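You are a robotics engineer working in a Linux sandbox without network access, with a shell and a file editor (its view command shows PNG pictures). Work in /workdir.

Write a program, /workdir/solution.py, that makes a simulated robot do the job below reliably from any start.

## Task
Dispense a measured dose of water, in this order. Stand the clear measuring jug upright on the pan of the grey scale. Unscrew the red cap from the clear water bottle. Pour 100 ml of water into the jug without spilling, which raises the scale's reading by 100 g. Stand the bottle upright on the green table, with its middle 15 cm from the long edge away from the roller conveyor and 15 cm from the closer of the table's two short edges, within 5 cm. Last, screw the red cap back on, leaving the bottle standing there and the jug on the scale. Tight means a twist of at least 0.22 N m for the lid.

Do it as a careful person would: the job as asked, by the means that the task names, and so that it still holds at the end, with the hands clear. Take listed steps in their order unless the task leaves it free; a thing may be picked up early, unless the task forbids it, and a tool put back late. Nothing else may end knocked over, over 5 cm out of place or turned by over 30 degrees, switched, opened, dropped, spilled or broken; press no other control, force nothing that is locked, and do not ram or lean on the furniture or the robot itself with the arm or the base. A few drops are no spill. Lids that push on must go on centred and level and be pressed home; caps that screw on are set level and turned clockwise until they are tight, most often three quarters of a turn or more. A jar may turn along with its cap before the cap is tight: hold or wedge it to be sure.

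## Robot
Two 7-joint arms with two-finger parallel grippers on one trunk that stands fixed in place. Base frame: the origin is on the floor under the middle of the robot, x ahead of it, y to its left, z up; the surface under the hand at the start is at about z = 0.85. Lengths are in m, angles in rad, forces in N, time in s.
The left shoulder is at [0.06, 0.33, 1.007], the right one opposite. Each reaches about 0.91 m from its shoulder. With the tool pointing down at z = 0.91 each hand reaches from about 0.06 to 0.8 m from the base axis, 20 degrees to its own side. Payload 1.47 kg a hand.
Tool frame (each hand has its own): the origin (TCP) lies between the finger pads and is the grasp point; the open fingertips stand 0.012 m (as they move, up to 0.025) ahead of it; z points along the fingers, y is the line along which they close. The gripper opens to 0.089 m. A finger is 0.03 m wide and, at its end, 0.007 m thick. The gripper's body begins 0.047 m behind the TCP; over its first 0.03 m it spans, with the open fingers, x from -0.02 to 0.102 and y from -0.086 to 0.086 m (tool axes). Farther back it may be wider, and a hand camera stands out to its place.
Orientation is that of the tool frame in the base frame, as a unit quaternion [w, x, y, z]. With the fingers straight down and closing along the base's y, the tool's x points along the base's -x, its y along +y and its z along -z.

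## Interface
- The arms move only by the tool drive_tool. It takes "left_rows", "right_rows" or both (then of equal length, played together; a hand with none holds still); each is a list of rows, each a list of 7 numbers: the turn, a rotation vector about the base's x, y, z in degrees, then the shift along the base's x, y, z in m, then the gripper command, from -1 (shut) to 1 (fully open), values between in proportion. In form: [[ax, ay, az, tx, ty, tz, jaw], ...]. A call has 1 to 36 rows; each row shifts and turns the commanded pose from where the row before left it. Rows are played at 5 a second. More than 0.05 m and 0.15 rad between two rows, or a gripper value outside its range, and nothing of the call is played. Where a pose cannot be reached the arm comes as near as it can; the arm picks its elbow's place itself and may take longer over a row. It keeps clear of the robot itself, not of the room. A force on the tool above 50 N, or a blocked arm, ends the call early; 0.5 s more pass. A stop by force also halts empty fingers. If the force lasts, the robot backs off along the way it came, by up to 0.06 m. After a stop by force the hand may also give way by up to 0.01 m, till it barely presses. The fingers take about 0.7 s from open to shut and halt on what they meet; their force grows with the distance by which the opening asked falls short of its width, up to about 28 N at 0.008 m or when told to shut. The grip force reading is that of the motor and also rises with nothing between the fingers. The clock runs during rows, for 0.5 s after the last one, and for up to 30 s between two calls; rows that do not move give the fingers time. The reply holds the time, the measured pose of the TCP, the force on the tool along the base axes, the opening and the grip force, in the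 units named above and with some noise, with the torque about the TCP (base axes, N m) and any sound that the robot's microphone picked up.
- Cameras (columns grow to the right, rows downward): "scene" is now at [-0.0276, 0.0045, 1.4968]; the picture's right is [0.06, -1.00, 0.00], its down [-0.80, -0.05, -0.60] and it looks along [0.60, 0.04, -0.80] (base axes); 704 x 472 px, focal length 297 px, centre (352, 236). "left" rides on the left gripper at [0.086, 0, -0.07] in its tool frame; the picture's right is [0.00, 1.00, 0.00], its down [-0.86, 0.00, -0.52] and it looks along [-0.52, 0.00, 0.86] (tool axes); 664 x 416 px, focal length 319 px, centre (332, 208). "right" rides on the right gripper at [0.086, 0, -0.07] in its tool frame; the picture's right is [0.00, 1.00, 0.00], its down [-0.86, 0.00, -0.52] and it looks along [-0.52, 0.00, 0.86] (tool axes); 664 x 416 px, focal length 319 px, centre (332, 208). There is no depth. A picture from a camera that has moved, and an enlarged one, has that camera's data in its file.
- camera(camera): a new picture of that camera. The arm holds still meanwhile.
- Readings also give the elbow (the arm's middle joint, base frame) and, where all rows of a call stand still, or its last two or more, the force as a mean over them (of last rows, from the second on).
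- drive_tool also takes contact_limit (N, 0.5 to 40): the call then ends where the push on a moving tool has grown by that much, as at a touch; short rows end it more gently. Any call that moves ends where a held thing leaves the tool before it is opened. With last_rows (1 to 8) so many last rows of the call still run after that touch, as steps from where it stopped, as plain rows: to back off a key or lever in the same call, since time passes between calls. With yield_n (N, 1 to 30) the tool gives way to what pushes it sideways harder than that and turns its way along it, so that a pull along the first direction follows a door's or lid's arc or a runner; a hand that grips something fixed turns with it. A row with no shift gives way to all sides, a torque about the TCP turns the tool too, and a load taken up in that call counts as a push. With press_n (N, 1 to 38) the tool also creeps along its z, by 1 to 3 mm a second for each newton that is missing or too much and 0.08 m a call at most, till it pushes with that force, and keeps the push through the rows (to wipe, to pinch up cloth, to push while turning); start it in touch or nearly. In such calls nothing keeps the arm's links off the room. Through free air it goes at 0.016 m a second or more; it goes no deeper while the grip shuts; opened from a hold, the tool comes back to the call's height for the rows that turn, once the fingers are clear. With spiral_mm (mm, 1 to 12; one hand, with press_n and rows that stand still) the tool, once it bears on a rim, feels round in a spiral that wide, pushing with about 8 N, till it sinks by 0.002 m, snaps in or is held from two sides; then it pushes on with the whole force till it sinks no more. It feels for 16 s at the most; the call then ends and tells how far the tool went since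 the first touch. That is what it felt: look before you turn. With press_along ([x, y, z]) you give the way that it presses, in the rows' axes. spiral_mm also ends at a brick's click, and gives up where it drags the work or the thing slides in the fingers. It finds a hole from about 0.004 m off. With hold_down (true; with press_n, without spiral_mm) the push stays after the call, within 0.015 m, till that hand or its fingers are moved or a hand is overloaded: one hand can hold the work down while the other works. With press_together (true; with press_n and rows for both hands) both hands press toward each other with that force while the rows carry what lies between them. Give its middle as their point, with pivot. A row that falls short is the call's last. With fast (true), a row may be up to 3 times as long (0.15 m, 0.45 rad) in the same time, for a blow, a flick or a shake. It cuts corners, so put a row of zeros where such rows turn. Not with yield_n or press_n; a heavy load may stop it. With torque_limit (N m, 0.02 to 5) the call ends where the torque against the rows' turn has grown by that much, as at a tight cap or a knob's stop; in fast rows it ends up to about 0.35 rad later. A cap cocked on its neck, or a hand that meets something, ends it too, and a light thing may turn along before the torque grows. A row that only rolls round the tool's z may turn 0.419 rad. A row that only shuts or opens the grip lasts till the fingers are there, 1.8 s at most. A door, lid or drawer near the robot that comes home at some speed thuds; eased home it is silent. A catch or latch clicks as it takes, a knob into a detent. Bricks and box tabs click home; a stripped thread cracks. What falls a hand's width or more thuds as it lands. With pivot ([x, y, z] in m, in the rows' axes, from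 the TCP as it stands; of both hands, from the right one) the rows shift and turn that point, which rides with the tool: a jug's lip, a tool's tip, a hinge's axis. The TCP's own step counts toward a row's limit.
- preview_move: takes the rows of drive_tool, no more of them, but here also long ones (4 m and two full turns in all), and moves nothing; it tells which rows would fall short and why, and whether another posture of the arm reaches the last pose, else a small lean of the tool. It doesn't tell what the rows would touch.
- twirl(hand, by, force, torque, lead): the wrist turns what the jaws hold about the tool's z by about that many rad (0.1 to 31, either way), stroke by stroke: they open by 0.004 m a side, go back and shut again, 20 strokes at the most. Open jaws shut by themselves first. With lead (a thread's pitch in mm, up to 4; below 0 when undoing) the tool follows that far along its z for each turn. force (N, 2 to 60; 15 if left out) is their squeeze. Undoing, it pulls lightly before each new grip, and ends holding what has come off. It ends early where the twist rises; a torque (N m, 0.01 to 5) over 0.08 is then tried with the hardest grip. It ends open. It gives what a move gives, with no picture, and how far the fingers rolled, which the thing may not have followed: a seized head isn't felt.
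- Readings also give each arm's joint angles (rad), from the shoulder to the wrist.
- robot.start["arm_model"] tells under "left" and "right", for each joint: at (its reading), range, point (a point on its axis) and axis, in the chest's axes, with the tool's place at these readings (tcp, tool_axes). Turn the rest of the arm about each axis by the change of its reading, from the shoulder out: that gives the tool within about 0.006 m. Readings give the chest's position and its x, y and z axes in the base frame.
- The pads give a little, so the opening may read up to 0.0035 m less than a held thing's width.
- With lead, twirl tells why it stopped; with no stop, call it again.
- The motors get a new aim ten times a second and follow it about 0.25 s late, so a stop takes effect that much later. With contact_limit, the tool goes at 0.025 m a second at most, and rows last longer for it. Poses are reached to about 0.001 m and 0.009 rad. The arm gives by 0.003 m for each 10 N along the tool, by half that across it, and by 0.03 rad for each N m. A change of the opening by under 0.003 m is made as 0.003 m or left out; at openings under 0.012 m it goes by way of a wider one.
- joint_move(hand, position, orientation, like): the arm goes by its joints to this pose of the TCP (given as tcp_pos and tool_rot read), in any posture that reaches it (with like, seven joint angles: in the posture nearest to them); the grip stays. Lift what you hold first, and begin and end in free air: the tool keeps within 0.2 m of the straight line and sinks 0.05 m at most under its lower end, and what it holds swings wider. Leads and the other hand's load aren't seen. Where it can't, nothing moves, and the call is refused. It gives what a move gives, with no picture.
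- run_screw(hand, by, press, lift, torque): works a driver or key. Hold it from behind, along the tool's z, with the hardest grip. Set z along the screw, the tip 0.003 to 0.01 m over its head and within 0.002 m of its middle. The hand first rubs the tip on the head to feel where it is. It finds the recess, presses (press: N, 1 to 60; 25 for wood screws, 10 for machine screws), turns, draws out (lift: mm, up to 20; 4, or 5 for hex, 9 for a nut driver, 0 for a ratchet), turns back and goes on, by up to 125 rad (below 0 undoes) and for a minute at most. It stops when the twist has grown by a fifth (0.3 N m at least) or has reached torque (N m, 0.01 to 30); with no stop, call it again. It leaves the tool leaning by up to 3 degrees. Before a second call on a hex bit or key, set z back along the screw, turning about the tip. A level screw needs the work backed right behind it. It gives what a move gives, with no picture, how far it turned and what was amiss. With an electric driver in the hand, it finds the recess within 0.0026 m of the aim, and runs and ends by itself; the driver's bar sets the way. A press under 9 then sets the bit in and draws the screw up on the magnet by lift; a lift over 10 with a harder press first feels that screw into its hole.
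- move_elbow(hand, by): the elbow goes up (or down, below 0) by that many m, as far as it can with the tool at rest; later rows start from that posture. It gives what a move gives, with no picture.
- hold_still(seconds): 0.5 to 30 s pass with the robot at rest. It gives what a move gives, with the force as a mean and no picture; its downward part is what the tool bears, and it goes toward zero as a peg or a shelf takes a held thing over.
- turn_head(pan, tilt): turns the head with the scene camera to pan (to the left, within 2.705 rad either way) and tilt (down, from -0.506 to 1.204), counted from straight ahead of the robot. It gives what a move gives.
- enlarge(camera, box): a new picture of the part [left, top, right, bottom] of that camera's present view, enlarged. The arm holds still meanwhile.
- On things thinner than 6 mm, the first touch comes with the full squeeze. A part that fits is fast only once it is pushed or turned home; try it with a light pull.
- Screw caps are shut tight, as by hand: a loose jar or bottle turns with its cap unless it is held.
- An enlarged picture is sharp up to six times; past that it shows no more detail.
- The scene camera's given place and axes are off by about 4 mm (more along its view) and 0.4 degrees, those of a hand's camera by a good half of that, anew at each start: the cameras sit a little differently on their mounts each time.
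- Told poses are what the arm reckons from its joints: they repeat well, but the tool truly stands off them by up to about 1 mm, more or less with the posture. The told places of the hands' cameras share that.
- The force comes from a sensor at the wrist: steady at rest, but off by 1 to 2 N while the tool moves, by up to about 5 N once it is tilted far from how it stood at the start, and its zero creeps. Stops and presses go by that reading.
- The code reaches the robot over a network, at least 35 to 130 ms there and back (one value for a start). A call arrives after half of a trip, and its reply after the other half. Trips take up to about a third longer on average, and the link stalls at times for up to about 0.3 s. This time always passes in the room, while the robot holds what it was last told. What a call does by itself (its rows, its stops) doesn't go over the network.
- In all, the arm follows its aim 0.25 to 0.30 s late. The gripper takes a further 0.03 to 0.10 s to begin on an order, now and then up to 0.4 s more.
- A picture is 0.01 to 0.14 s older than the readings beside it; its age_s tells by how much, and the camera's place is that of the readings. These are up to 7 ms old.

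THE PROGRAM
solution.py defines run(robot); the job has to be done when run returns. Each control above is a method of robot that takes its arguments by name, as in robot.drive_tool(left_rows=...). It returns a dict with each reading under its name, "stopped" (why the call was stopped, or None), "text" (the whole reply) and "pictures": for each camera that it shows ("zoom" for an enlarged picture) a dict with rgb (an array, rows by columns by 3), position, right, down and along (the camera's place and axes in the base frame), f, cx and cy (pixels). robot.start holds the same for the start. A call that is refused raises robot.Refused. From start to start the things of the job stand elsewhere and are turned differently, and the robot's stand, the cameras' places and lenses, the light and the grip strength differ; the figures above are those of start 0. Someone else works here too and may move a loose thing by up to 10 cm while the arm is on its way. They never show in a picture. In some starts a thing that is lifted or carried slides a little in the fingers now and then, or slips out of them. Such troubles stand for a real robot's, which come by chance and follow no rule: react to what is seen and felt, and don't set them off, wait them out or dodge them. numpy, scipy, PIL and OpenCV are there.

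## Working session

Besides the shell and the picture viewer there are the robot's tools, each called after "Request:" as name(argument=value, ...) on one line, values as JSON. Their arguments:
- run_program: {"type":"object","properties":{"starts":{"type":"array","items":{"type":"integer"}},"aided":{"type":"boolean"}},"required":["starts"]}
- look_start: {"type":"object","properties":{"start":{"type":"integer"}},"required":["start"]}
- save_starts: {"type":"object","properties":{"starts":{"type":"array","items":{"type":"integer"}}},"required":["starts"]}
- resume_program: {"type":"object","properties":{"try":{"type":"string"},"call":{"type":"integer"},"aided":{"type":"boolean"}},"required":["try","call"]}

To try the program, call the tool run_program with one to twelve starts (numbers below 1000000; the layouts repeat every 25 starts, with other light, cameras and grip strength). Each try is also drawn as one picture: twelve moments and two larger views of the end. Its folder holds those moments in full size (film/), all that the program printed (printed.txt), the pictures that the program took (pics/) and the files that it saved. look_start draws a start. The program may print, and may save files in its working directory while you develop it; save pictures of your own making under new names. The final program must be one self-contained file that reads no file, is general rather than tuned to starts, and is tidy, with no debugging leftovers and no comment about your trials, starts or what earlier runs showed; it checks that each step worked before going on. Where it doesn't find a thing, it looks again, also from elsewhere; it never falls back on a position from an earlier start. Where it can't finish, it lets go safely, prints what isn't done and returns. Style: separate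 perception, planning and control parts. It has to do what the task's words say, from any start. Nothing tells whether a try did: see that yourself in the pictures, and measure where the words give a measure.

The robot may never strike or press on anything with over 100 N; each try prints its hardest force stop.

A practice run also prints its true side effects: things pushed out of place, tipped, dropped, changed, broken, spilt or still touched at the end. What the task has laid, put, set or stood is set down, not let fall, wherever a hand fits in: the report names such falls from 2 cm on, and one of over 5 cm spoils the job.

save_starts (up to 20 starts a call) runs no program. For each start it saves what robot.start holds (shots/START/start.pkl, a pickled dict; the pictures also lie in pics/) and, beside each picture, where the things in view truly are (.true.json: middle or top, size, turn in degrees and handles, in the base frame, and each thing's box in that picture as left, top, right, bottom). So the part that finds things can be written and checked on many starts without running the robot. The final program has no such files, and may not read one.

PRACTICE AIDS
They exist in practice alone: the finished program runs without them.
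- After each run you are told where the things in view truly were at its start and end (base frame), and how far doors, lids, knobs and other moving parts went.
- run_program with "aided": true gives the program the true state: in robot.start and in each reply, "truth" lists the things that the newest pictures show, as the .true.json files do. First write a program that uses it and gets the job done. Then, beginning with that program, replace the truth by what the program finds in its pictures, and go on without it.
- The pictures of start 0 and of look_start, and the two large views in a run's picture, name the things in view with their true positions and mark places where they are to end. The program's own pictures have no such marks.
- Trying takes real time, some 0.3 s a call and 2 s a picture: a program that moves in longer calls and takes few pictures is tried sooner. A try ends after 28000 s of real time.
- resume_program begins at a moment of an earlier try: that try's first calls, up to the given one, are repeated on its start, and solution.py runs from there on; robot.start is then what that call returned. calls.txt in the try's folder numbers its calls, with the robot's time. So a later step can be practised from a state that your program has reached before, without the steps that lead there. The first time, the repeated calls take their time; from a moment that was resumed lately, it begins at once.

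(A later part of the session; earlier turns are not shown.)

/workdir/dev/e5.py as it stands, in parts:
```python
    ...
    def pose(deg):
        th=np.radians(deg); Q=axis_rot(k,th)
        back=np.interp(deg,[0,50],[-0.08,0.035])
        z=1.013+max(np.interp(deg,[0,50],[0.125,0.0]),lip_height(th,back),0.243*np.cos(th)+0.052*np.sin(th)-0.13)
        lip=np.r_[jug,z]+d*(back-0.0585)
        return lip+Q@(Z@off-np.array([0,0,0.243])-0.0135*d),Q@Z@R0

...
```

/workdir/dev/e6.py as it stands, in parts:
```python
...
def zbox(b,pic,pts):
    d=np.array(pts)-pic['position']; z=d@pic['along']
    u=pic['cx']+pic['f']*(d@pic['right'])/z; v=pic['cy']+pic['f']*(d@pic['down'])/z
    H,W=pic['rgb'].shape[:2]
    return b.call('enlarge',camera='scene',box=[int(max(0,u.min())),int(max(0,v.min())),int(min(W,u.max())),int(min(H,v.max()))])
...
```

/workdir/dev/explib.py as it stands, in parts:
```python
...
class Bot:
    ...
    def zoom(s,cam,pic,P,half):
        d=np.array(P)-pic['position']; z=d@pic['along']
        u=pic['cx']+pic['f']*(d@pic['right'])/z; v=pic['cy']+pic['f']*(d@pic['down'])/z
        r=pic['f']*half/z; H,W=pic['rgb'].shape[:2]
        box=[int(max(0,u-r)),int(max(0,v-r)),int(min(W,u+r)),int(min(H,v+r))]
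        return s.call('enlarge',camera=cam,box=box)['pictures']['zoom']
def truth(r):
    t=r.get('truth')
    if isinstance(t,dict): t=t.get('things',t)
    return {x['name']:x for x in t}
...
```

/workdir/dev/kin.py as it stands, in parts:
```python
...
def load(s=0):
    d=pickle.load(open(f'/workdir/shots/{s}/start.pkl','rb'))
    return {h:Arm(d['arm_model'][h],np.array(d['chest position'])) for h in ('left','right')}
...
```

View /workdir/pics/t.png

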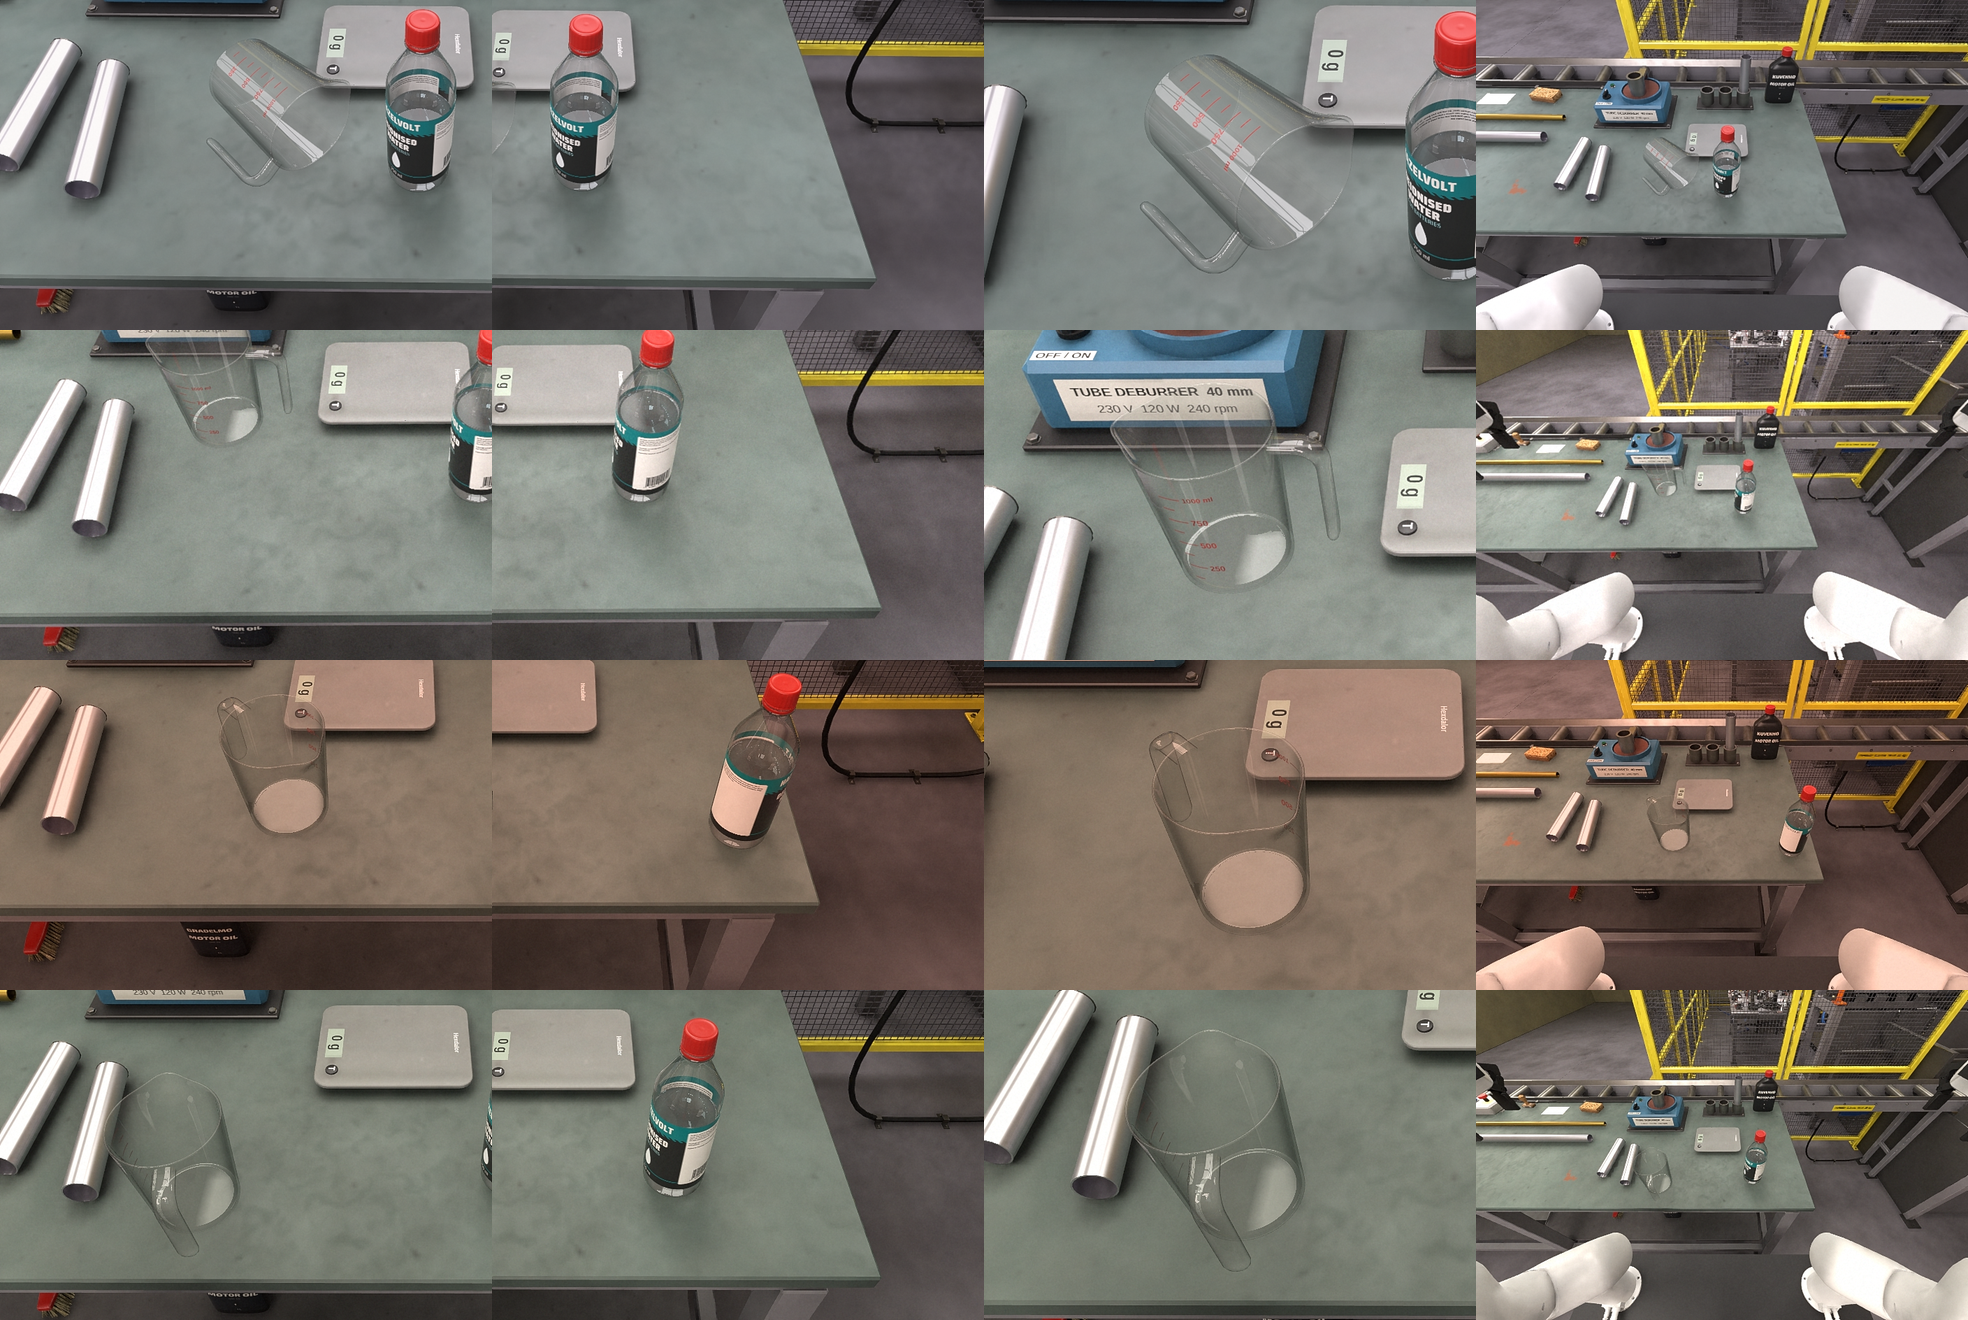

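```bash
mkdir -p /workdir/dev/parts && cd /workdir/dev && cat > parts/00_head.py <<'EOF'
"""Dispense 100 ml of water from a screw-cap bottle into a jug on a scale.

The left hand stands the jug on the scale, then holds the bottle from the side and
pours.  The right hand turns the cap from above, and its camera reads the scale.

The file has three parts: perception (pictures to poses and readings), planning
(poses to grasps and paths) and control (the robot and the steps of the job).
Lengths are in m and angles in rad, in the robot's base frame.
"""
import itertools
from dataclasses import dataclass

import cv2
import numpy as np
from scipy.optimize import least_squares
from scipy.spatial.transform import Rotation

# The job.
DOSE_G = 100.0
GOAL_INSET = 0.15               # of the bottle's middle from the two table edges
CAP_TORQUE = 0.36               # N m, with a margin over the 0.22 that counts as tight

# Shapes of the things.  Heights count from each thing's own foot.
TABLE_Z = 0.85
WORK_DEPTH = 0.55               # behind this, towards the conveyor, stands tall equipment
SCALE_SIZE = (0.22, 0.17, 0.018)    # the scale's x points to the end with the display
PAN_CENTRE = (-0.018, 0.0, 0.018)
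DISPLAY_CENTRE, DISPLAY_SIZE = (0.087, 0.005, 0.018), (0.024, 0.060)
BUTTON_CENTRE, BUTTON_RADIUS = (0.086, 0.056, 0.020), 0.009
JUG_HEIGHT, JUG_FOOT_RADIUS, JUG_RIM_RADIUS = 0.145, 0.0485, 0.0585
JUG_FLARE = (JUG_RIM_RADIUS - JUG_FOOT_RADIUS) / JUG_HEIGHT
HANDLE_REACH = 0.0965           # the jug's x points to its handle, away from the spout
BOTTLE_HEIGHT, BOTTLE_RADIUS, MOUTH_RADIUS = 0.243, 0.038, 0.0135
BOTTLE_PROFILE = np.array([(0.0, 0.038), (0.165, 0.038), (0.212, 0.018),
                           (0.222, 0.018), (0.223, 0.0135), (0.243, 0.0135)])
CAP_RADIUS, CAP_LENGTH, CAP_TOP = 0.0175, 0.022, 0.246
RING_FOOT, RING_LENGTH = 0.2185, 0.0045     # the red band that stays on the neck

UP = np.array([0.0, 0.0, 1.0])


class JobError(Exception):
    """A step cannot be finished."""


def unit(vector):
    return vector / np.linalg.norm(vector, axis=-1, keepdims=True)


def heading_vector(angle):
    return np.array([np.cos(angle), np.sin(angle), 0.0])


def heading_of(vector):
    return float(np.arctan2(vector[1], vector[0]))


def wrap(angle):
    return (angle + np.pi) % (2 * np.pi) - np.pi


def flat_distance(a, b):
    return float(np.hypot(a[0] - b[0], a[1] - b[1]))


def turn(axis, angle):
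    """The rotation matrix about a unit axis."""
    x, y, z = axis
    cross = np.array([[0.0, -z, y], [z, 0.0, -x], [-y, x, 0.0]])
    return np.eye(3) + np.sin(angle) * cross + (1.0 - np.cos(angle)) * cross @ cross


def rotation_vector(matrix):
    return Rotation.from_matrix(matrix).as_rotvec()


@dataclass
class Pose:
    """A place p and a rotation R, whose columns are the frame's axes."""
    p: np.ndarray
    R: np.ndarray

    def __matmul__(self, other):
        return Pose(self.p + self.R @ other.p, self.R @ other.R)

    def apply(self, points):
        return np.asarray(points) @ self.R.T + self.p

    def inverse(self):
        return Pose(-self.R.T @ self.p, self.R.T)

    def shifted(self, shift):
        return Pose(self.p + shift, self.R)

    def turned(self, axis, angle, about):
        rotation = turn(axis, angle)
        return Pose(about + rotation @ (self.p - about), rotation @ self.R)

    def towards(self, other, share):
        twist = Rotation.from_rotvec(share * rotation_vector(other.R @ self.R.T))
        return Pose(self.p + share * (other.p - self.p), twist.as_matrix() @ self.R)

    def gap(self, other):
        """The distance and the angle to another pose."""
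        return (float(np.linalg.norm(other.p - self.p)),
                float(np.linalg.norm(rotation_vector(other.R @ self.R.T))))

    @property
    def tilt(self):
        return float(np.arccos(np.clip(self.R[2, 2], -1.0, 1.0)))

    @property
    def yaw(self):
        return heading_of(self.R[:, 0])


def standing(place, z, yaw=0.0):
    return Pose(np.array([place[0], place[1], z]), turn(UP, yaw))

EOF
cat > parts/10_perception.py <<'EOF'

# ======================================================================================
# Perception
# ======================================================================================

TABLE_COLOUR = np.array([118.0, 134.0, 125.0])      # what white balance makes of it


class View:
    """A picture with its camera, white-balanced by the given channel gains."""

    def __init__(self, picture, gains=(1.0, 1.0, 1.0)):
        self.rgb = np.asarray(picture["rgb"], np.float32) * np.float32(gains)
        self.position = np.array(picture["position"], float)
        self.axes = np.array([picture["right"], picture["down"], picture["along"]], float)
        self.f = float(picture["f"])
        self.centre = np.array([picture["cx"], picture["cy"]], float) - 0.5
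        self.size = np.array(self.rgb.shape[1::-1])
        self._edge_fields = {}

    def depth(self, points):
        return (np.asarray(points) - self.position) @ self.axes[2]

    def project(self, points):
        local = (np.asarray(points) - self.position) @ self.axes.T
        return self.centre + self.f * local[..., :2] / np.maximum(local[..., 2:], 1e-3)

    def shows(self, points, margin=0):
        pixels = self.project(points)
        return np.all((pixels >= margin) & (pixels < self.size - margin), axis=-1)

    def ray(self, pixel):
        """The direction through a pixel, scaled to unit depth."""
        return self.axes[2] + ((np.asarray(pixel) - self.centre) / self.f) @ self.axes[:2]

    def on_level(self, pixel, z):
        ray = self.ray(pixel)
        return self.position + ray * (z - self.position[2]) / ray[..., 2:]

    def sample(self, image, points):
        """The image's values at a two-dimensional array of points; zero outside."""
        return cv2.remap(image, self.project(points).astype(np.float32), None,
                         cv2.INTER_LINEAR)

    def edge_field(self, spread):
        """Edge directions as doubled-angle vectors, alike for faint and strong edges."""
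        if spread not in self._edge_fields:
            grey = cv2.GaussianBlur(np.sqrt(self.rgb.mean(axis=2) + 20.0), (0, 0), 0.8)
            gx, gy = cv2.Sobel(grey, -1, 1, 0), cv2.Sobel(grey, -1, 0, 1)
            tensor = np.dstack([gy * gy - gx * gx, -2 * gx * gy, gx * gx + gy * gy])
            tensor = cv2.GaussianBlur(tensor, (0, 0), 1.0)
            grain = np.percentile(tensor[..., 2], 30) + 1e-4
            field = tensor[..., :2] / (tensor[..., 2:] + 8.0 * grain)
            self._edge_fields[spread] = cv2.GaussianBlur(field, (0, 0), spread)
        return self._edge_fields[spread]


def level_grid(x_range, y_range, step, z):
    x, y = np.meshgrid(np.arange(*x_range, step), np.arange(*y_range, step), indexing="ij")
    return np.dstack([x, y, np.full_like(x, z)])


def white_balance(view):
    """Channel gains that give the table in front of the robot its known colour."""
    grid = level_grid((0.35, 0.65), (-0.3, 0.4), 0.01, TABLE_Z)
    colours = view.sample(view.rgb, grid)[view.shows(grid, 2)]
    if len(colours) < 100:
        return np.ones(3)
    gains = TABLE_COLOUR / np.maximum(np.median(colours, axis=0), 1.0)
    return gains / gains.mean()


def climb(score, start, steps, halvings=4):
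    """Pattern search for a maximum; score takes one row of parameters per candidate."""
    best, steps = np.array(start, float), np.array(steps, float)
    moves = np.array(list(itertools.product((0, -1, 1), repeat=len(best))))
    moves = moves[np.abs(moves).sum(axis=1) <= 3]
    for _ in range(60):
        values = score(best + moves * steps)
        choice = int(np.argmax(values))
        best += moves[choice] * steps
        if choice == 0:
            steps, halvings = steps / 2, halvings - 1
            if halvings < 0:
                break
    return best, float(values[choice])


# ---- The table -----------------------------------------------------------------------

def find_table(view):
    """The frame at the table's near right corner: x into the table, y along its front."""
    grid = level_grid((0.1, 0.75), (-0.8, 0.6), 0.003, TABLE_Z)
    colours = cv2.GaussianBlur(view.sample(view.rgb, grid), (0, 0), 1.0)
    green = (2 * colours[..., 1] - colours[..., 0] - colours[..., 2]) / (colours.sum(2) + 1)
    mask = ((green > 0.02) & (green < 0.15) & (colours[..., 1] > 50)).astype(np.uint8)
    mask = cv2.morphologyEx(mask, cv2.MORPH_OPEN, np.ones((7, 7), np.uint8))
    count, labels, stats, _ = cv2.connectedComponentsWithStats(mask)
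    if count < 2 or stats[1:, cv2.CC_STAT_AREA].max() < 0.15 / 0.003 ** 2:
        return None
    top = labels == 1 + np.argmax(stats[1:, cv2.CC_STAT_AREA])
    soft = cv2.GaussianBlur(top.astype(np.float32), (0, 0), 2.0)
    front = np.c_[np.zeros(60), np.linspace(0.01, 0.7, 60)]
    end = np.c_[np.linspace(0.01, 0.38, 40), np.zeros(40)]
    inward = np.r_[np.tile([0.006, 0.0], (60, 1)), np.tile([0.0, 0.006], (40, 1))]

    def contrast(corners):
        cos, sin = np.cos(corners[:, 2:]), np.sin(corners[:, 2:])
        total = 0.0
        for side in (1, -1):
            x, y = (np.r_[front, end] + side * inward).T
            cells = np.dstack([corners[:, 1:2] + sin * x + cos * y - grid[0, 0, 1],
                               corners[:, 0:1] + cos * x - sin * y - grid[0, 0, 0]]) / 0.003
            total = total + side * cv2.remap(soft, np.float32(cells), None, cv2.INTER_LINEAR)
        return total.mean(axis=1)

    guess = np.percentile(grid[top][:, :2], 0.5, axis=0)
    corner, quality = climb(contrast, [*guess, 0.0], [0.008, 0.008, 0.02])
    return standing(corner, TABLE_Z, corner[2]) if quality > 0.35 else None


# ---- Outlines: the jug and the scale -------------------------------------------------

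def curve(points, closed=False):
    """Points of a curve with its tangents."""
    points = np.asarray(points, float)
    if closed:
        return points, unit(np.roll(points, -1, axis=0) - np.roll(points, 1, axis=0))
    return points, unit(np.gradient(points, axis=0))


def circle(radius, z, count, centre=(0.0, 0.0)):
    angles = np.linspace(0.0, 2 * np.pi, count, endpoint=False)
    return np.c_[centre[0] + radius * np.cos(angles), centre[1] + radius * np.sin(angles),
                 np.full(count, z)]


def rounded_rectangle(centre, size, corner, count):
    half = np.array(size[:2]) / 2 - corner
    arc = np.linspace(0.0, np.pi / 2, 8)
    path = np.concatenate([
        half * signs + corner * np.c_[np.cos(arc + k * np.pi / 2), np.sin(arc + k * np.pi / 2)]
        for k, signs in enumerate([(1, 1), (-1, 1), (-1, -1), (1, -1), (1, 1)])])[:33]
    length = np.r_[0.0, np.cumsum(np.linalg.norm(np.diff(path, axis=0), axis=1))]
    at = np.linspace(0.0, length[-1], count, endpoint=False)
    return centre + np.c_[np.interp(at, length, path[:, 0]), np.interp(at, length, path[:, 1]),
                          np.zeros(count)]


class Outline:
    """Fixed curves of a thing, in its own frame."""

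    def __init__(self, curves):
        self.points = np.concatenate([points for points, _ in curves])
        self.tangents = np.concatenate([tangents for _, tangents in curves])

    def seen_from(self, cameras):
        """Points and tangents for each camera place; a zero tangent means no edge."""
        shape = (len(cameras),) + self.points.shape
        return np.broadcast_to(self.points, shape), np.broadcast_to(self.tangents, shape)


class JugOutline(Outline):
    """Rim, floor and flanks of the jug; in detail also the spout and the handle."""

    HANDLE = np.array([(0.064, 0.131), (0.072, 0.131), (0.080, 0.130), (0.088, 0.127),
                       (0.094, 0.120)] + [(HANDLE_REACH, z) for z in
                                          np.linspace(0.111, 0.042, 11)])
    HANDLE_WIDTH, HANDLE_THICKNESS = 0.022, 0.009

    def __init__(self, detailed):
        count = 72 if detailed else 24
        radius = JUG_RIM_RADIUS
        if detailed:
            off_spout = np.linspace(-np.pi, np.pi, count, endpoint=False)
            radius = radius + 0.0135 * np.exp(-(np.abs(off_spout) / 0.33) ** 1.6)
        super().__init__([curve(circle(radius, JUG_HEIGHT, count), closed=True),
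                          curve(circle(0.0455, 0.006, count * 2 // 3), closed=True)])
        self.flank_heights = np.linspace(0.012, 0.13, count // 4)
        self.handle = curve(np.insert(self.HANDLE, 1, 0.0, axis=1)) if detailed else None

    def seen_from(self, cameras):
        parts = [super().seen_from(cameras)] + [self._flank(cameras, side) for side in (1, -1)]
        if self.handle:
            parts += [self._handle_edge(cameras, side) for side in (1, -1)]
        return tuple(np.concatenate(arrays, axis=1) for arrays in zip(*parts))

    def _flank(self, cameras, side):
        ratio = ((JUG_FOOT_RADIUS + JUG_FLARE * cameras[:, 2])
                 / np.hypot(cameras[:, 0], cameras[:, 1]))
        angle = np.arctan2(cameras[:, 1], cameras[:, 0]) + side * np.arccos(np.clip(ratio, -1, 1))
        outward = np.c_[np.cos(angle), np.sin(angle), np.zeros_like(angle)][:, None]
        slope = UP + JUG_FLARE * outward
        points = JUG_FOOT_RADIUS * outward + self.flank_heights[:, None] * slope
        return points, np.broadcast_to(slope * (np.abs(ratio) < 1)[:, None, None], points.shape)

    def _handle_edge(self, cameras, side):
        middle, along = self.handle
        wide = np.array([0.0, self.HANDLE_WIDTH / 2, 0.0])
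        thick = np.cross(along, [0.0, self.HANDLE_THICKNESS / 2, 0.0])
        across = np.cross(along, cameras[:, None] - middle)
        a, b = (across @ wide)[..., None], (across * thick).sum(axis=2, keepdims=True)
        points = middle + side * (a * wide + b * thick) / (np.hypot(a, b) + 1e-12)
        return points, np.broadcast_to(along, points.shape)


def scale_outline(count):
    top = np.array([0.0, 0.0, SCALE_SIZE[2]])
    return Outline([curve(points, closed=True) for points in (
        rounded_rectangle(top, SCALE_SIZE, 0.022, count),
        rounded_rectangle(np.array(DISPLAY_CENTRE), DISPLAY_SIZE, 0.001, count // 3),
        circle(BUTTON_RADIUS, BUTTON_CENTRE[2], count // 8, BUTTON_CENTRE))])


JUG_ROUGH, JUG_DETAILED = JugOutline(False), JugOutline(True)
SCALE_ROUGH, SCALE_DETAILED = scale_outline(40), scale_outline(120)


def outline_match(views, outline, places, rotations, slack):
    """How well the edges in the views follow an outline, from -1 to 1, for many poses.

    slack is the misplacement, in m, that the match should still respond to.
    """
    total = np.zeros(len(places))
    for view in views:
        distance = max(float(view.depth(places.mean(axis=0))), 0.15)
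        field = view.edge_field(max(0.5, round(2 * slack * view.f / distance) / 2))
        for first in range(0, len(places), 2000):
            part = slice(first, first + 2000)
            offset, rotation = places[part] - view.position, rotations[part]
            points, tangents = outline.seen_from(-np.einsum("ni,nij->nj", offset, rotation))
            to_camera = np.float32(rotation.transpose(0, 2, 1) @ view.axes.T)
            points = np.float32(points) @ to_camera + np.float32(offset @ view.axes.T)[:, None]
            tangents = np.float32(tangents) @ to_camera
            flat = points[..., :2] / np.maximum(points[..., 2:], 1e-3)
            du, dv = np.moveaxis(tangents[..., :2] - flat * tangents[..., 2:], 2, 0)
            seen = cv2.remap(field, flat * np.float32(view.f) + np.float32(view.centre), None,
                             cv2.INTER_LINEAR)
            agreement = seen[..., 0] * (du * du - dv * dv) + seen[..., 1] * 2 * du * dv
            total[part] += (agreement / (du * du + dv * dv + 1e-6)).mean(axis=1)
    return total / len(views)


def rest_poses(rest, rows):
    """Poses of a thing that rests as given, shifted and turned by rows of x, y, yaw."""
    rotations = Rotation.from_rotvec(rows[:, 2:3] * UP).as_matrix()
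    return rotations @ rest.p + rows * [1.0, 1.0, 0.0], rotations @ rest.R


def fit_resting(views, outline, rest, start, slacks):
    """Refine x, y and yaw with ever less slack; gives them and their match."""
    for slack in slacks:
        start, quality = climb(
            lambda rows: outline_match(views, outline, *rest_poses(rest, rows), slack),
            start, [slack, slack, slack / 0.06], halvings=2)
    return start, quality


def rough_places(views, outline, rest, area, step, yaws, count):
    """The best few distinct rows of x, y, yaw for an outline within a rectangle."""
    rows = np.stack(np.meshgrid(np.arange(*area[0], step), np.arange(*area[1], step), yaws),
                    axis=-1).reshape(-1, 3)
    values = outline_match(views, outline, *rest_poses(rest, rows), step / 2)
    chosen = []
    for _ in range(count):
        row = rows[np.argmax(values)]
        chosen.append(row)
        values[(np.hypot(*(rows - row)[:, :2].T) < 2.5 * step)
               & (np.abs(wrap(rows[:, 2] - row[2])) < 0.4)] = -1.0
    return chosen


@dataclass
class Sighting:
    pose: Pose
    quality: float


def best_sighting(views, outline, starts):
    """Fit an outline from each pair of a resting pose and x, y, yaw; keep the best."""
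    fits = [(rest, *fit_resting(views, outline, rest, row, (0.003,))) for rest, row in starts]
    fits = [(rest, *fit_resting(views, outline, rest, row, (0.0015, 0.0007)))
            for rest, row, _ in sorted(fits, key=lambda fit: -fit[2])[:3]]
    rest, row, quality = max(fits, key=lambda fit: fit[2])
    return Sighting(standing(row, 0.0, row[2]) @ rest, quality)


def square_around(place, half):
    return (place[0] - half, place[0] + half), (place[1] - half, place[1] + half)


def find_scale(views, area):
    rest = standing((0.0, 0.0), TABLE_Z)
    yaws = np.radians(np.arange(0, 360, 7.5))
    rows = rough_places(views, SCALE_ROUGH, rest, area, 0.008, yaws, 8)
    return best_sighting(views, SCALE_DETAILED, [(rest, row) for row in rows])


def find_upright_jug(views, area, z):
    rest = standing((0.0, 0.0), z)
    yaws = np.radians(np.arange(0, 360, 6.0))
    starts = []
    for row in rough_places(views, JUG_ROUGH, rest, area, 0.004, [0.0], 5):
        row, _ = fit_resting(views, JUG_ROUGH, rest, row, (0.002,))
        rows = np.c_[np.tile(row[:2], (len(yaws), 1)), yaws]
        values = outline_match(views, JUG_DETAILED, *rest_poses(rest, rows), 0.0015)
        starts.append((rest, rows[np.argmax(values)]))
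    return best_sighting(views, JUG_DETAILED, starts)


def lying_rest(side):
    """The jug on its flank with its mouth towards +x, rolled onto the handle at one side."""
    flank = turn((0.0, 1.0, 0.0), np.pi / 2 - np.arctan(JUG_FLARE))
    return Pose(np.array([-JUG_HEIGHT / 2, 0.0, TABLE_Z + JUG_FOOT_RADIUS]),
                flank @ turn(UP, side * np.radians(63.0)))


def find_lying_jug(views, area):
    yaws = np.radians(np.arange(0, 360, 7.5))
    rows = rough_places(views, JUG_ROUGH, lying_rest(1), area, 0.008, yaws, 8)
    return best_sighting(views, JUG_DETAILED,
                         [(lying_rest(side), row) for row in rows for side in (1, -1)])

EOF
cat > ld.py <<'EOF'
import glob, json, cv2, numpy as np, time, sys, os
np.set_printoptions(precision=4,suppress=True,linewidth=170)
for f in sorted(glob.glob('/workdir/dev/parts/*.py')): exec(compile(open(f).read(),f,'exec'),globals())
def pic(path):
    d=json.load(open(path[:-4]+'.json')); d['rgb']=cv2.imread(path)[:,:,::-1].copy(); return d
def save(im,name='t'): cv2.imwrite(f'/workdir/pics/{name}.png',np.ascontiguousarray(np.clip(im,0,255).astype(np.uint8)[:,:,::-1]))
def draw(view,outline,pose,im=None,col=(255,255,0),k=1):
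    im=np.clip(view.rgb,0,255).astype(np.uint8).copy() if im is None else im
    if k!=1: im=cv2.resize(im,None,fx=k,fy=k,interpolation=cv2.INTER_CUBIC)
    P,T=outline.seen_from(pose.inverse().apply(view.position)[None])
    for u,v in (view.project(pose.apply(P[0]))+0.5)*k-0.5: cv2.circle(im,(int(round(u)),int(round(v))),1,col,-1)
    return im
def tile(ims,cols):
    H=max(i.shape[0] for i in ims);W=max(i.shape[1] for i in ims)
    M=np.zeros((H*((len(ims)+cols-1)//cols),W*cols,3),np.uint8)
    for k,i in enumerate(ims): M[(k//cols)*H:(k//cols)*H+i.shape[0],(k%cols)*W:(k%cols)*W+i.shape[1]]=np.clip(i,0,255)
    return M
EOF
cat > t5.py <<'EOF'
from ld import *
ims=[]
for D in sorted(glob.glob('/workdir/runs/011_start*')):
    T=json.load(open(D+'/truth.json')); sc=pic(sorted(glob.glob(D+'/pics/*scene.png'))[-1]); g=white_balance(View(sc)); V=View(sc,g)
    Z=[View(pic(f),g) for f in sorted(glob.glob(D+'/pics/*zoom.png'))]
    pan=np.array(T['kitchen scale pan']['top']); J=T['measuring jug']; yaw=np.radians(J['yaw']); ax=np.array(J['centre'])-0.0155*heading_vector(yaw)
    t0=time.time(); tb=find_table(V); t1=time.time()
    s=find_scale([V],((0.35,0.85),(-0.35,0.45))); s2=find_scale([Z[3]],square_around(s.pose.p,0.02)); t2=time.time()
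    j=find_upright_jug([Z[0]],((0.25,0.72),(-0.1,0.42)),TABLE_Z); t3=time.time()
    l=find_lying_jug([Z[0]],((0.25,0.72),(-0.1,0.42))); t4=time.time()
    j2=find_upright_jug([Z[2]],square_around(ax,0.03),TABLE_Z) if J['tilt']<10 else find_lying_jug([Z[2]],square_around(ax,0.03))
    print(D[-7:],'tab',(tb.p-pan)[:2]+[0.36,0.352],round(tb.yaw,3),'sc',(s2.pose.apply(PAN_CENTRE)-pan)[:2],round(np.degrees(s2.pose.yaw)),'%.2f %.2f'%(s.quality,s2.quality),'jug',(j.pose.p-ax)[:2],round(np.degrees(wrap(j.pose.yaw-yaw))),'%.2f ly %.2f'%(j.quality,l.quality),(j2.pose.p-ax)[:2],round(np.degrees(wrap(j2.pose.yaw-yaw))),'%.2f'%j2.quality,'t %.1f %.1f %.1f'%(t2-t1,t3-t2,t4-t3))
    if D.endswith(('t3','t7','14','18')): ims.append(draw(Z[2],JUG_DETAILED,j2.pose))
save(tile(ims,2))
EOF
python3 t5.py
```

```text
_start0 tab [-0.011  0.005] 0.0 sc [0.0011 0.0038] 89 0.65 0.72 jug [-0.0001  0.0048] -4 0.80 ly 0.34 [0.     0.0047] -3 0.81 t 1.3 0.2 0.8
_start1 tab [-0.0175  0.001 ] -0.006 sc [-0.0082 -0.0062] 89 0.79 0.76 jug [-0.0034 -0.0041] 2 0.75 ly 0.38 [-0.0032 -0.0037] 2 0.75 t 1.2 0.2 0.9
start10 tab [-0.015  0.005] 0.0 sc [-0.0077  0.0021] 89 0.76 0.76 jug [-0.0032  0.0014] 0 0.76 ly 0.49 [-0.0028  0.0015] 0 0.78 t 1.3 0.2 0.8
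start13 tab [-0.016 -0.008] 0.0 sc [-0.0056 -0.0083] 90 0.61 0.64 jug [-0.0044 -0.0068] 0 0.69 ly 0.35 [-0.0042 -0.0065] 0 0.74 t 1.4 0.2 0.8
start14 tab [-0.015  0.004] 0.0 sc [-0.0091 -0.0017] 89 0.76 0.69 jug [-0.0044 -0.0003] -1 0.74 ly 0.40 [-0.0041  0.    ] -1 0.79 t 1.2 0.2 0.8
start15 tab [-0.0115 -0.008 ] 0.015 sc [-0.0026  0.0017] 90 0.71 0.76 jug [-0.0035  0.0034] 1 0.73 ly 0.34 [-0.0036  0.0033] 1 0.74 t 1.1 0.2 0.8
start18 tab [-0.016  0.   ] 0.0 sc [-0.008  -0.0001] 89 0.74 0.82 jug [-0.0061  0.0021] 0 0.77 ly 0.34 [-0.0061  0.0027] 1 0.79 t 1.2 0.2 0.8
start23 tab [-0.008 -0.006] 0.005 sc [ 0.0008 -0.0037] 91 0.61 0.61 jug [-0.001  -0.0021] 1 0.77 ly 0.37 [-0.0001 -0.0025] 0 0.79 t 1.2 0.2 0.8
_start3 tab [-0.01  0.  ] -0.011 sc [ 0.0103 -0.0017] 89 0.71 0.72 jug [ 0.0562 -0.1827] 73 0.31 ly 0.56 [0.0587 0.054 ] 0 0.59 t 1.1 0.2 0.8
_start4 tab [-0.015 -0.003] 0.0 sc [-0.0029 -0.0039] 89 0.75 0.81 jug [-0.0006 -0.0033] 2 0.84 ly 0.43 [-0.0004 -0.003 ] 2 0.86 t 1.2 0.2 0.8
_start7 tab [-0.01  -0.006] 0.0 sc [ 0.0003 -0.0045] 90 0.65 0.68 jug [ 0.0001 -0.005 ] -2 0.58 ly 0.33 [-0.0007 -0.0045] -1 0.62 t 1.5 0.2 0.8
_start9 tab [-0.007  0.001] 0.006 sc [-0.0009  0.0001] 90 0.66 0.65 jug [-0.0012 -0.0023] 1 0.75 ly 0.38 [-0.001  -0.0018] 1 0.77 t 1.1 0.2 0.8
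```

View /workdir/pics/t.png

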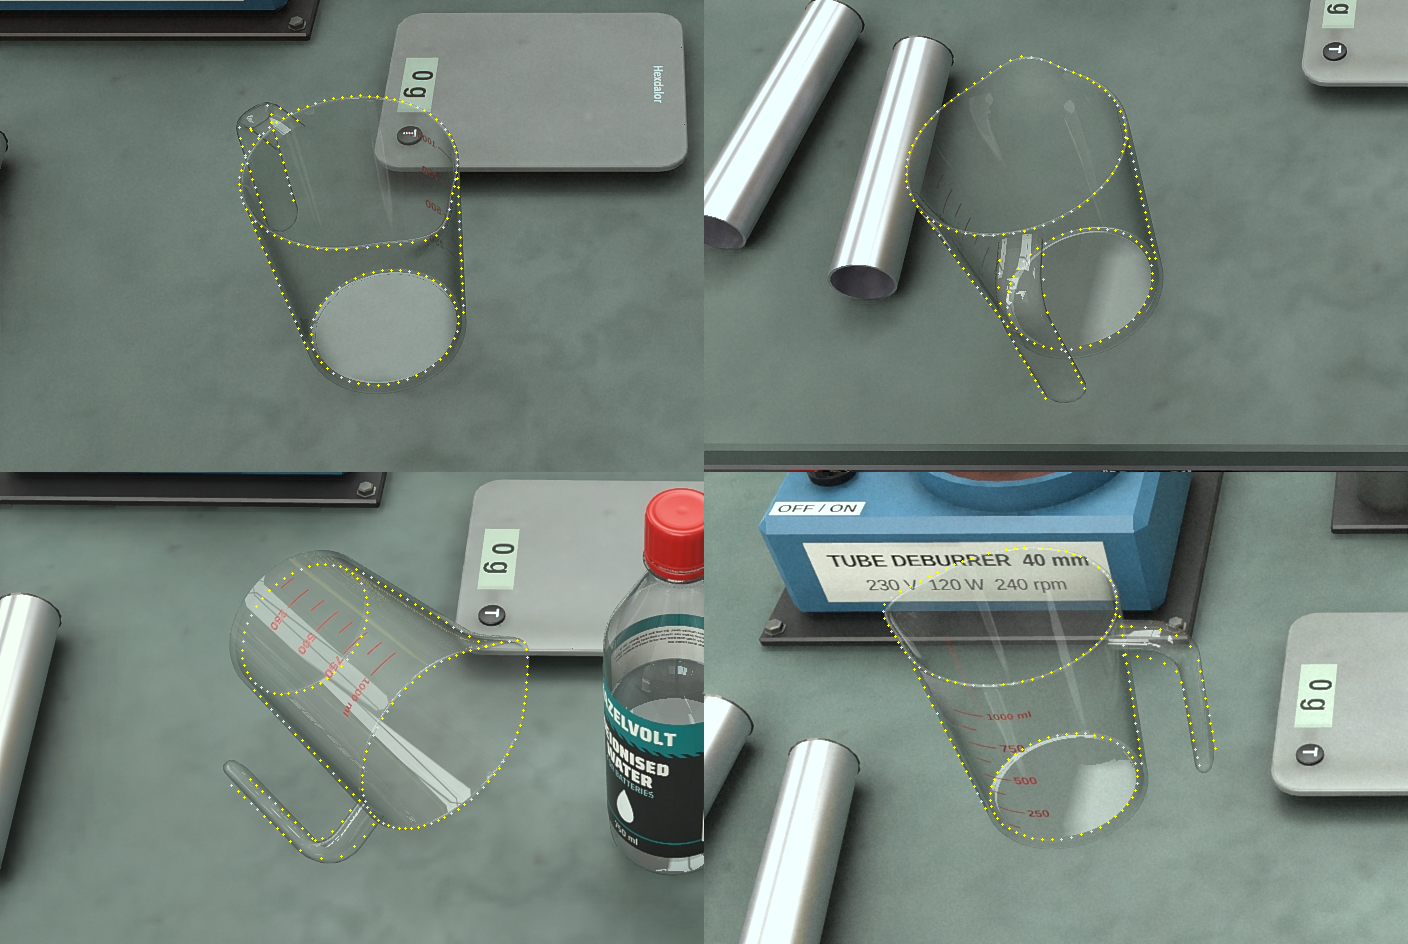

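```bash
cd /workdir; ls; ls dev dev/parts runs; cat dev/parts/00_head.py
```

```text
dev
pics
runs
shots
solution.py
start0
dev:
armlib.py
e1.py
e2.py
e3.py
e4.py
e5.py
e6.py
explib.py
kin.py
ld.py
mont.py
parts
t1.py
t2.py
t3.py
t4.py
t5.py
vis.py

dev/parts:
00_head.py
10_perception.py

runs:
004_start3
005_start2
006_start2
007_start2
008_start2
009_start2
010_start2
011_start0
011_start1
011_start10
011_start13
011_start14
011_start15
011_start18
011_start23
011_start3
011_start4
011_start7
011_start9
"""Dispense 100 ml of water from a screw-cap bottle into a jug on a scale.

The left hand stands the jug on the scale, then holds the bottle from the side and
pours.  The right hand turns the cap from above, and its camera reads the scale.

The file has three parts: perception (pictures to poses and readings), planning
(poses to grasps and paths) and control (the robot and the steps of the job).
Lengths are in m and angles in rad, in the robot's base frame.
"""
import itertools
from dataclasses import dataclass

import cv2
import numpy as np
from scipy.optimize import least_squares
from scipy.spatial.transform import Rotation

# The job.
DOSE_G = 100.0
GOAL_INSET = 0.15               # of the bottle's middle from the two table edges
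CAP_TORQUE = 0.36               # N m, with a margin over the 0.22 that counts as tight

# Shapes of the things.  Heights count from each thing's own foot.
TABLE_Z = 0.85
WORK_DEPTH = 0.55               # behind this, towards the conveyor, stands tall equipment
SCALE_SIZE = (0.22, 0.17, 0.018)    # the scale's x points to the end with the display
PAN_CENTRE = (-0.018, 0.0, 0.018)
DISPLAY_CENTRE, DISPLAY_SIZE = (0.087, 0.005, 0.018), (0.024, 0.060)
BUTTON_CENTRE, BUTTON_RADIUS = (0.086, 0.056, 0.020), 0.009
JUG_HEIGHT, JUG_FOOT_RADIUS, JUG_RIM_RADIUS = 0.145, 0.0485, 0.0585
JUG_FLARE = (JUG_RIM_RADIUS - JUG_FOOT_RADIUS) / JUG_HEIGHT
HANDLE_REACH = 0.0965           # the jug's x points to its handle, away from the spout
BOTTLE_HEIGHT, BOTTLE_RADIUS, MOUTH_RADIUS = 0.243, 0.038, 0.0135
BOTTLE_PROFILE = np.array([(0.0, 0.038), (0.165, 0.038), (0.212, 0.018),
                           (0.222, 0.018), (0.223, 0.0135), (0.243, 0.0135)])
CAP_RADIUS, CAP_LENGTH, CAP_TOP = 0.0175, 0.022, 0.246
RING_FOOT, RING_LENGTH = 0.2185, 0.0045     # the red band that stays on the neck

UP = np.array([0.0, 0.0, 1.0])


class JobError(Exception):
    """A step cannot be finished."""


def unit(vector):
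    return vector / np.linalg.norm(vector, axis=-1, keepdims=True)


def heading_vector(angle):
    return np.array([np.cos(angle), np.sin(angle), 0.0])


def heading_of(vector):
    return float(np.arctan2(vector[1], vector[0]))


def wrap(angle):
    return (angle + np.pi) % (2 * np.pi) - np.pi


def flat_distance(a, b):
    return float(np.hypot(a[0] - b[0], a[1] - b[1]))


def turn(axis, angle):
    """The rotation matrix about a unit axis."""
    x, y, z = axis
    cross = np.array([[0.0, -z, y], [z, 0.0, -x], [-y, x, 0.0]])
    return np.eye(3) + np.sin(angle) * cross + (1.0 - np.cos(angle)) * cross @ cross


def rotation_vector(matrix):
    return Rotation.from_matrix(matrix).as_rotvec()


@dataclass
class Pose:
    """A place p and a rotation R, whose columns are the frame's axes."""
    p: np.ndarray
    R: np.ndarray

    def __matmul__(self, other):
        return Pose(self.p + self.R @ other.p, self.R @ other.R)

    def apply(self, points):
        return np.asarray(points) @ self.R.T + self.p

    def inverse(self):
        return Pose(-self.R.T @ self.p, self.R.T)

    def shifted(self, shift):
        return Pose(self.p + shift, self.R)

    def turned(self, axis, angle, about):
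        rotation = turn(axis, angle)
        return Pose(about + rotation @ (self.p - about), rotation @ self.R)

    def towards(self, other, share):
        twist = Rotation.from_rotvec(share * rotation_vector(other.R @ self.R.T))
        return Pose(self.p + share * (other.p - self.p), twist.as_matrix() @ self.R)

    def gap(self, other):
        """The distance and the angle to another pose."""
        return (float(np.linalg.norm(other.p - self.p)),
                float(np.linalg.norm(rotation_vector(other.R @ self.R.T))))

    @property
    def tilt(self):
        return float(np.arccos(np.clip(self.R[2, 2], -1.0, 1.0)))

    @property
    def yaw(self):
        return heading_of(self.R[:, 0])


def standing(place, z, yaw=0.0):
    return Pose(np.array([place[0], place[1], z]), turn(UP, yaw))
```

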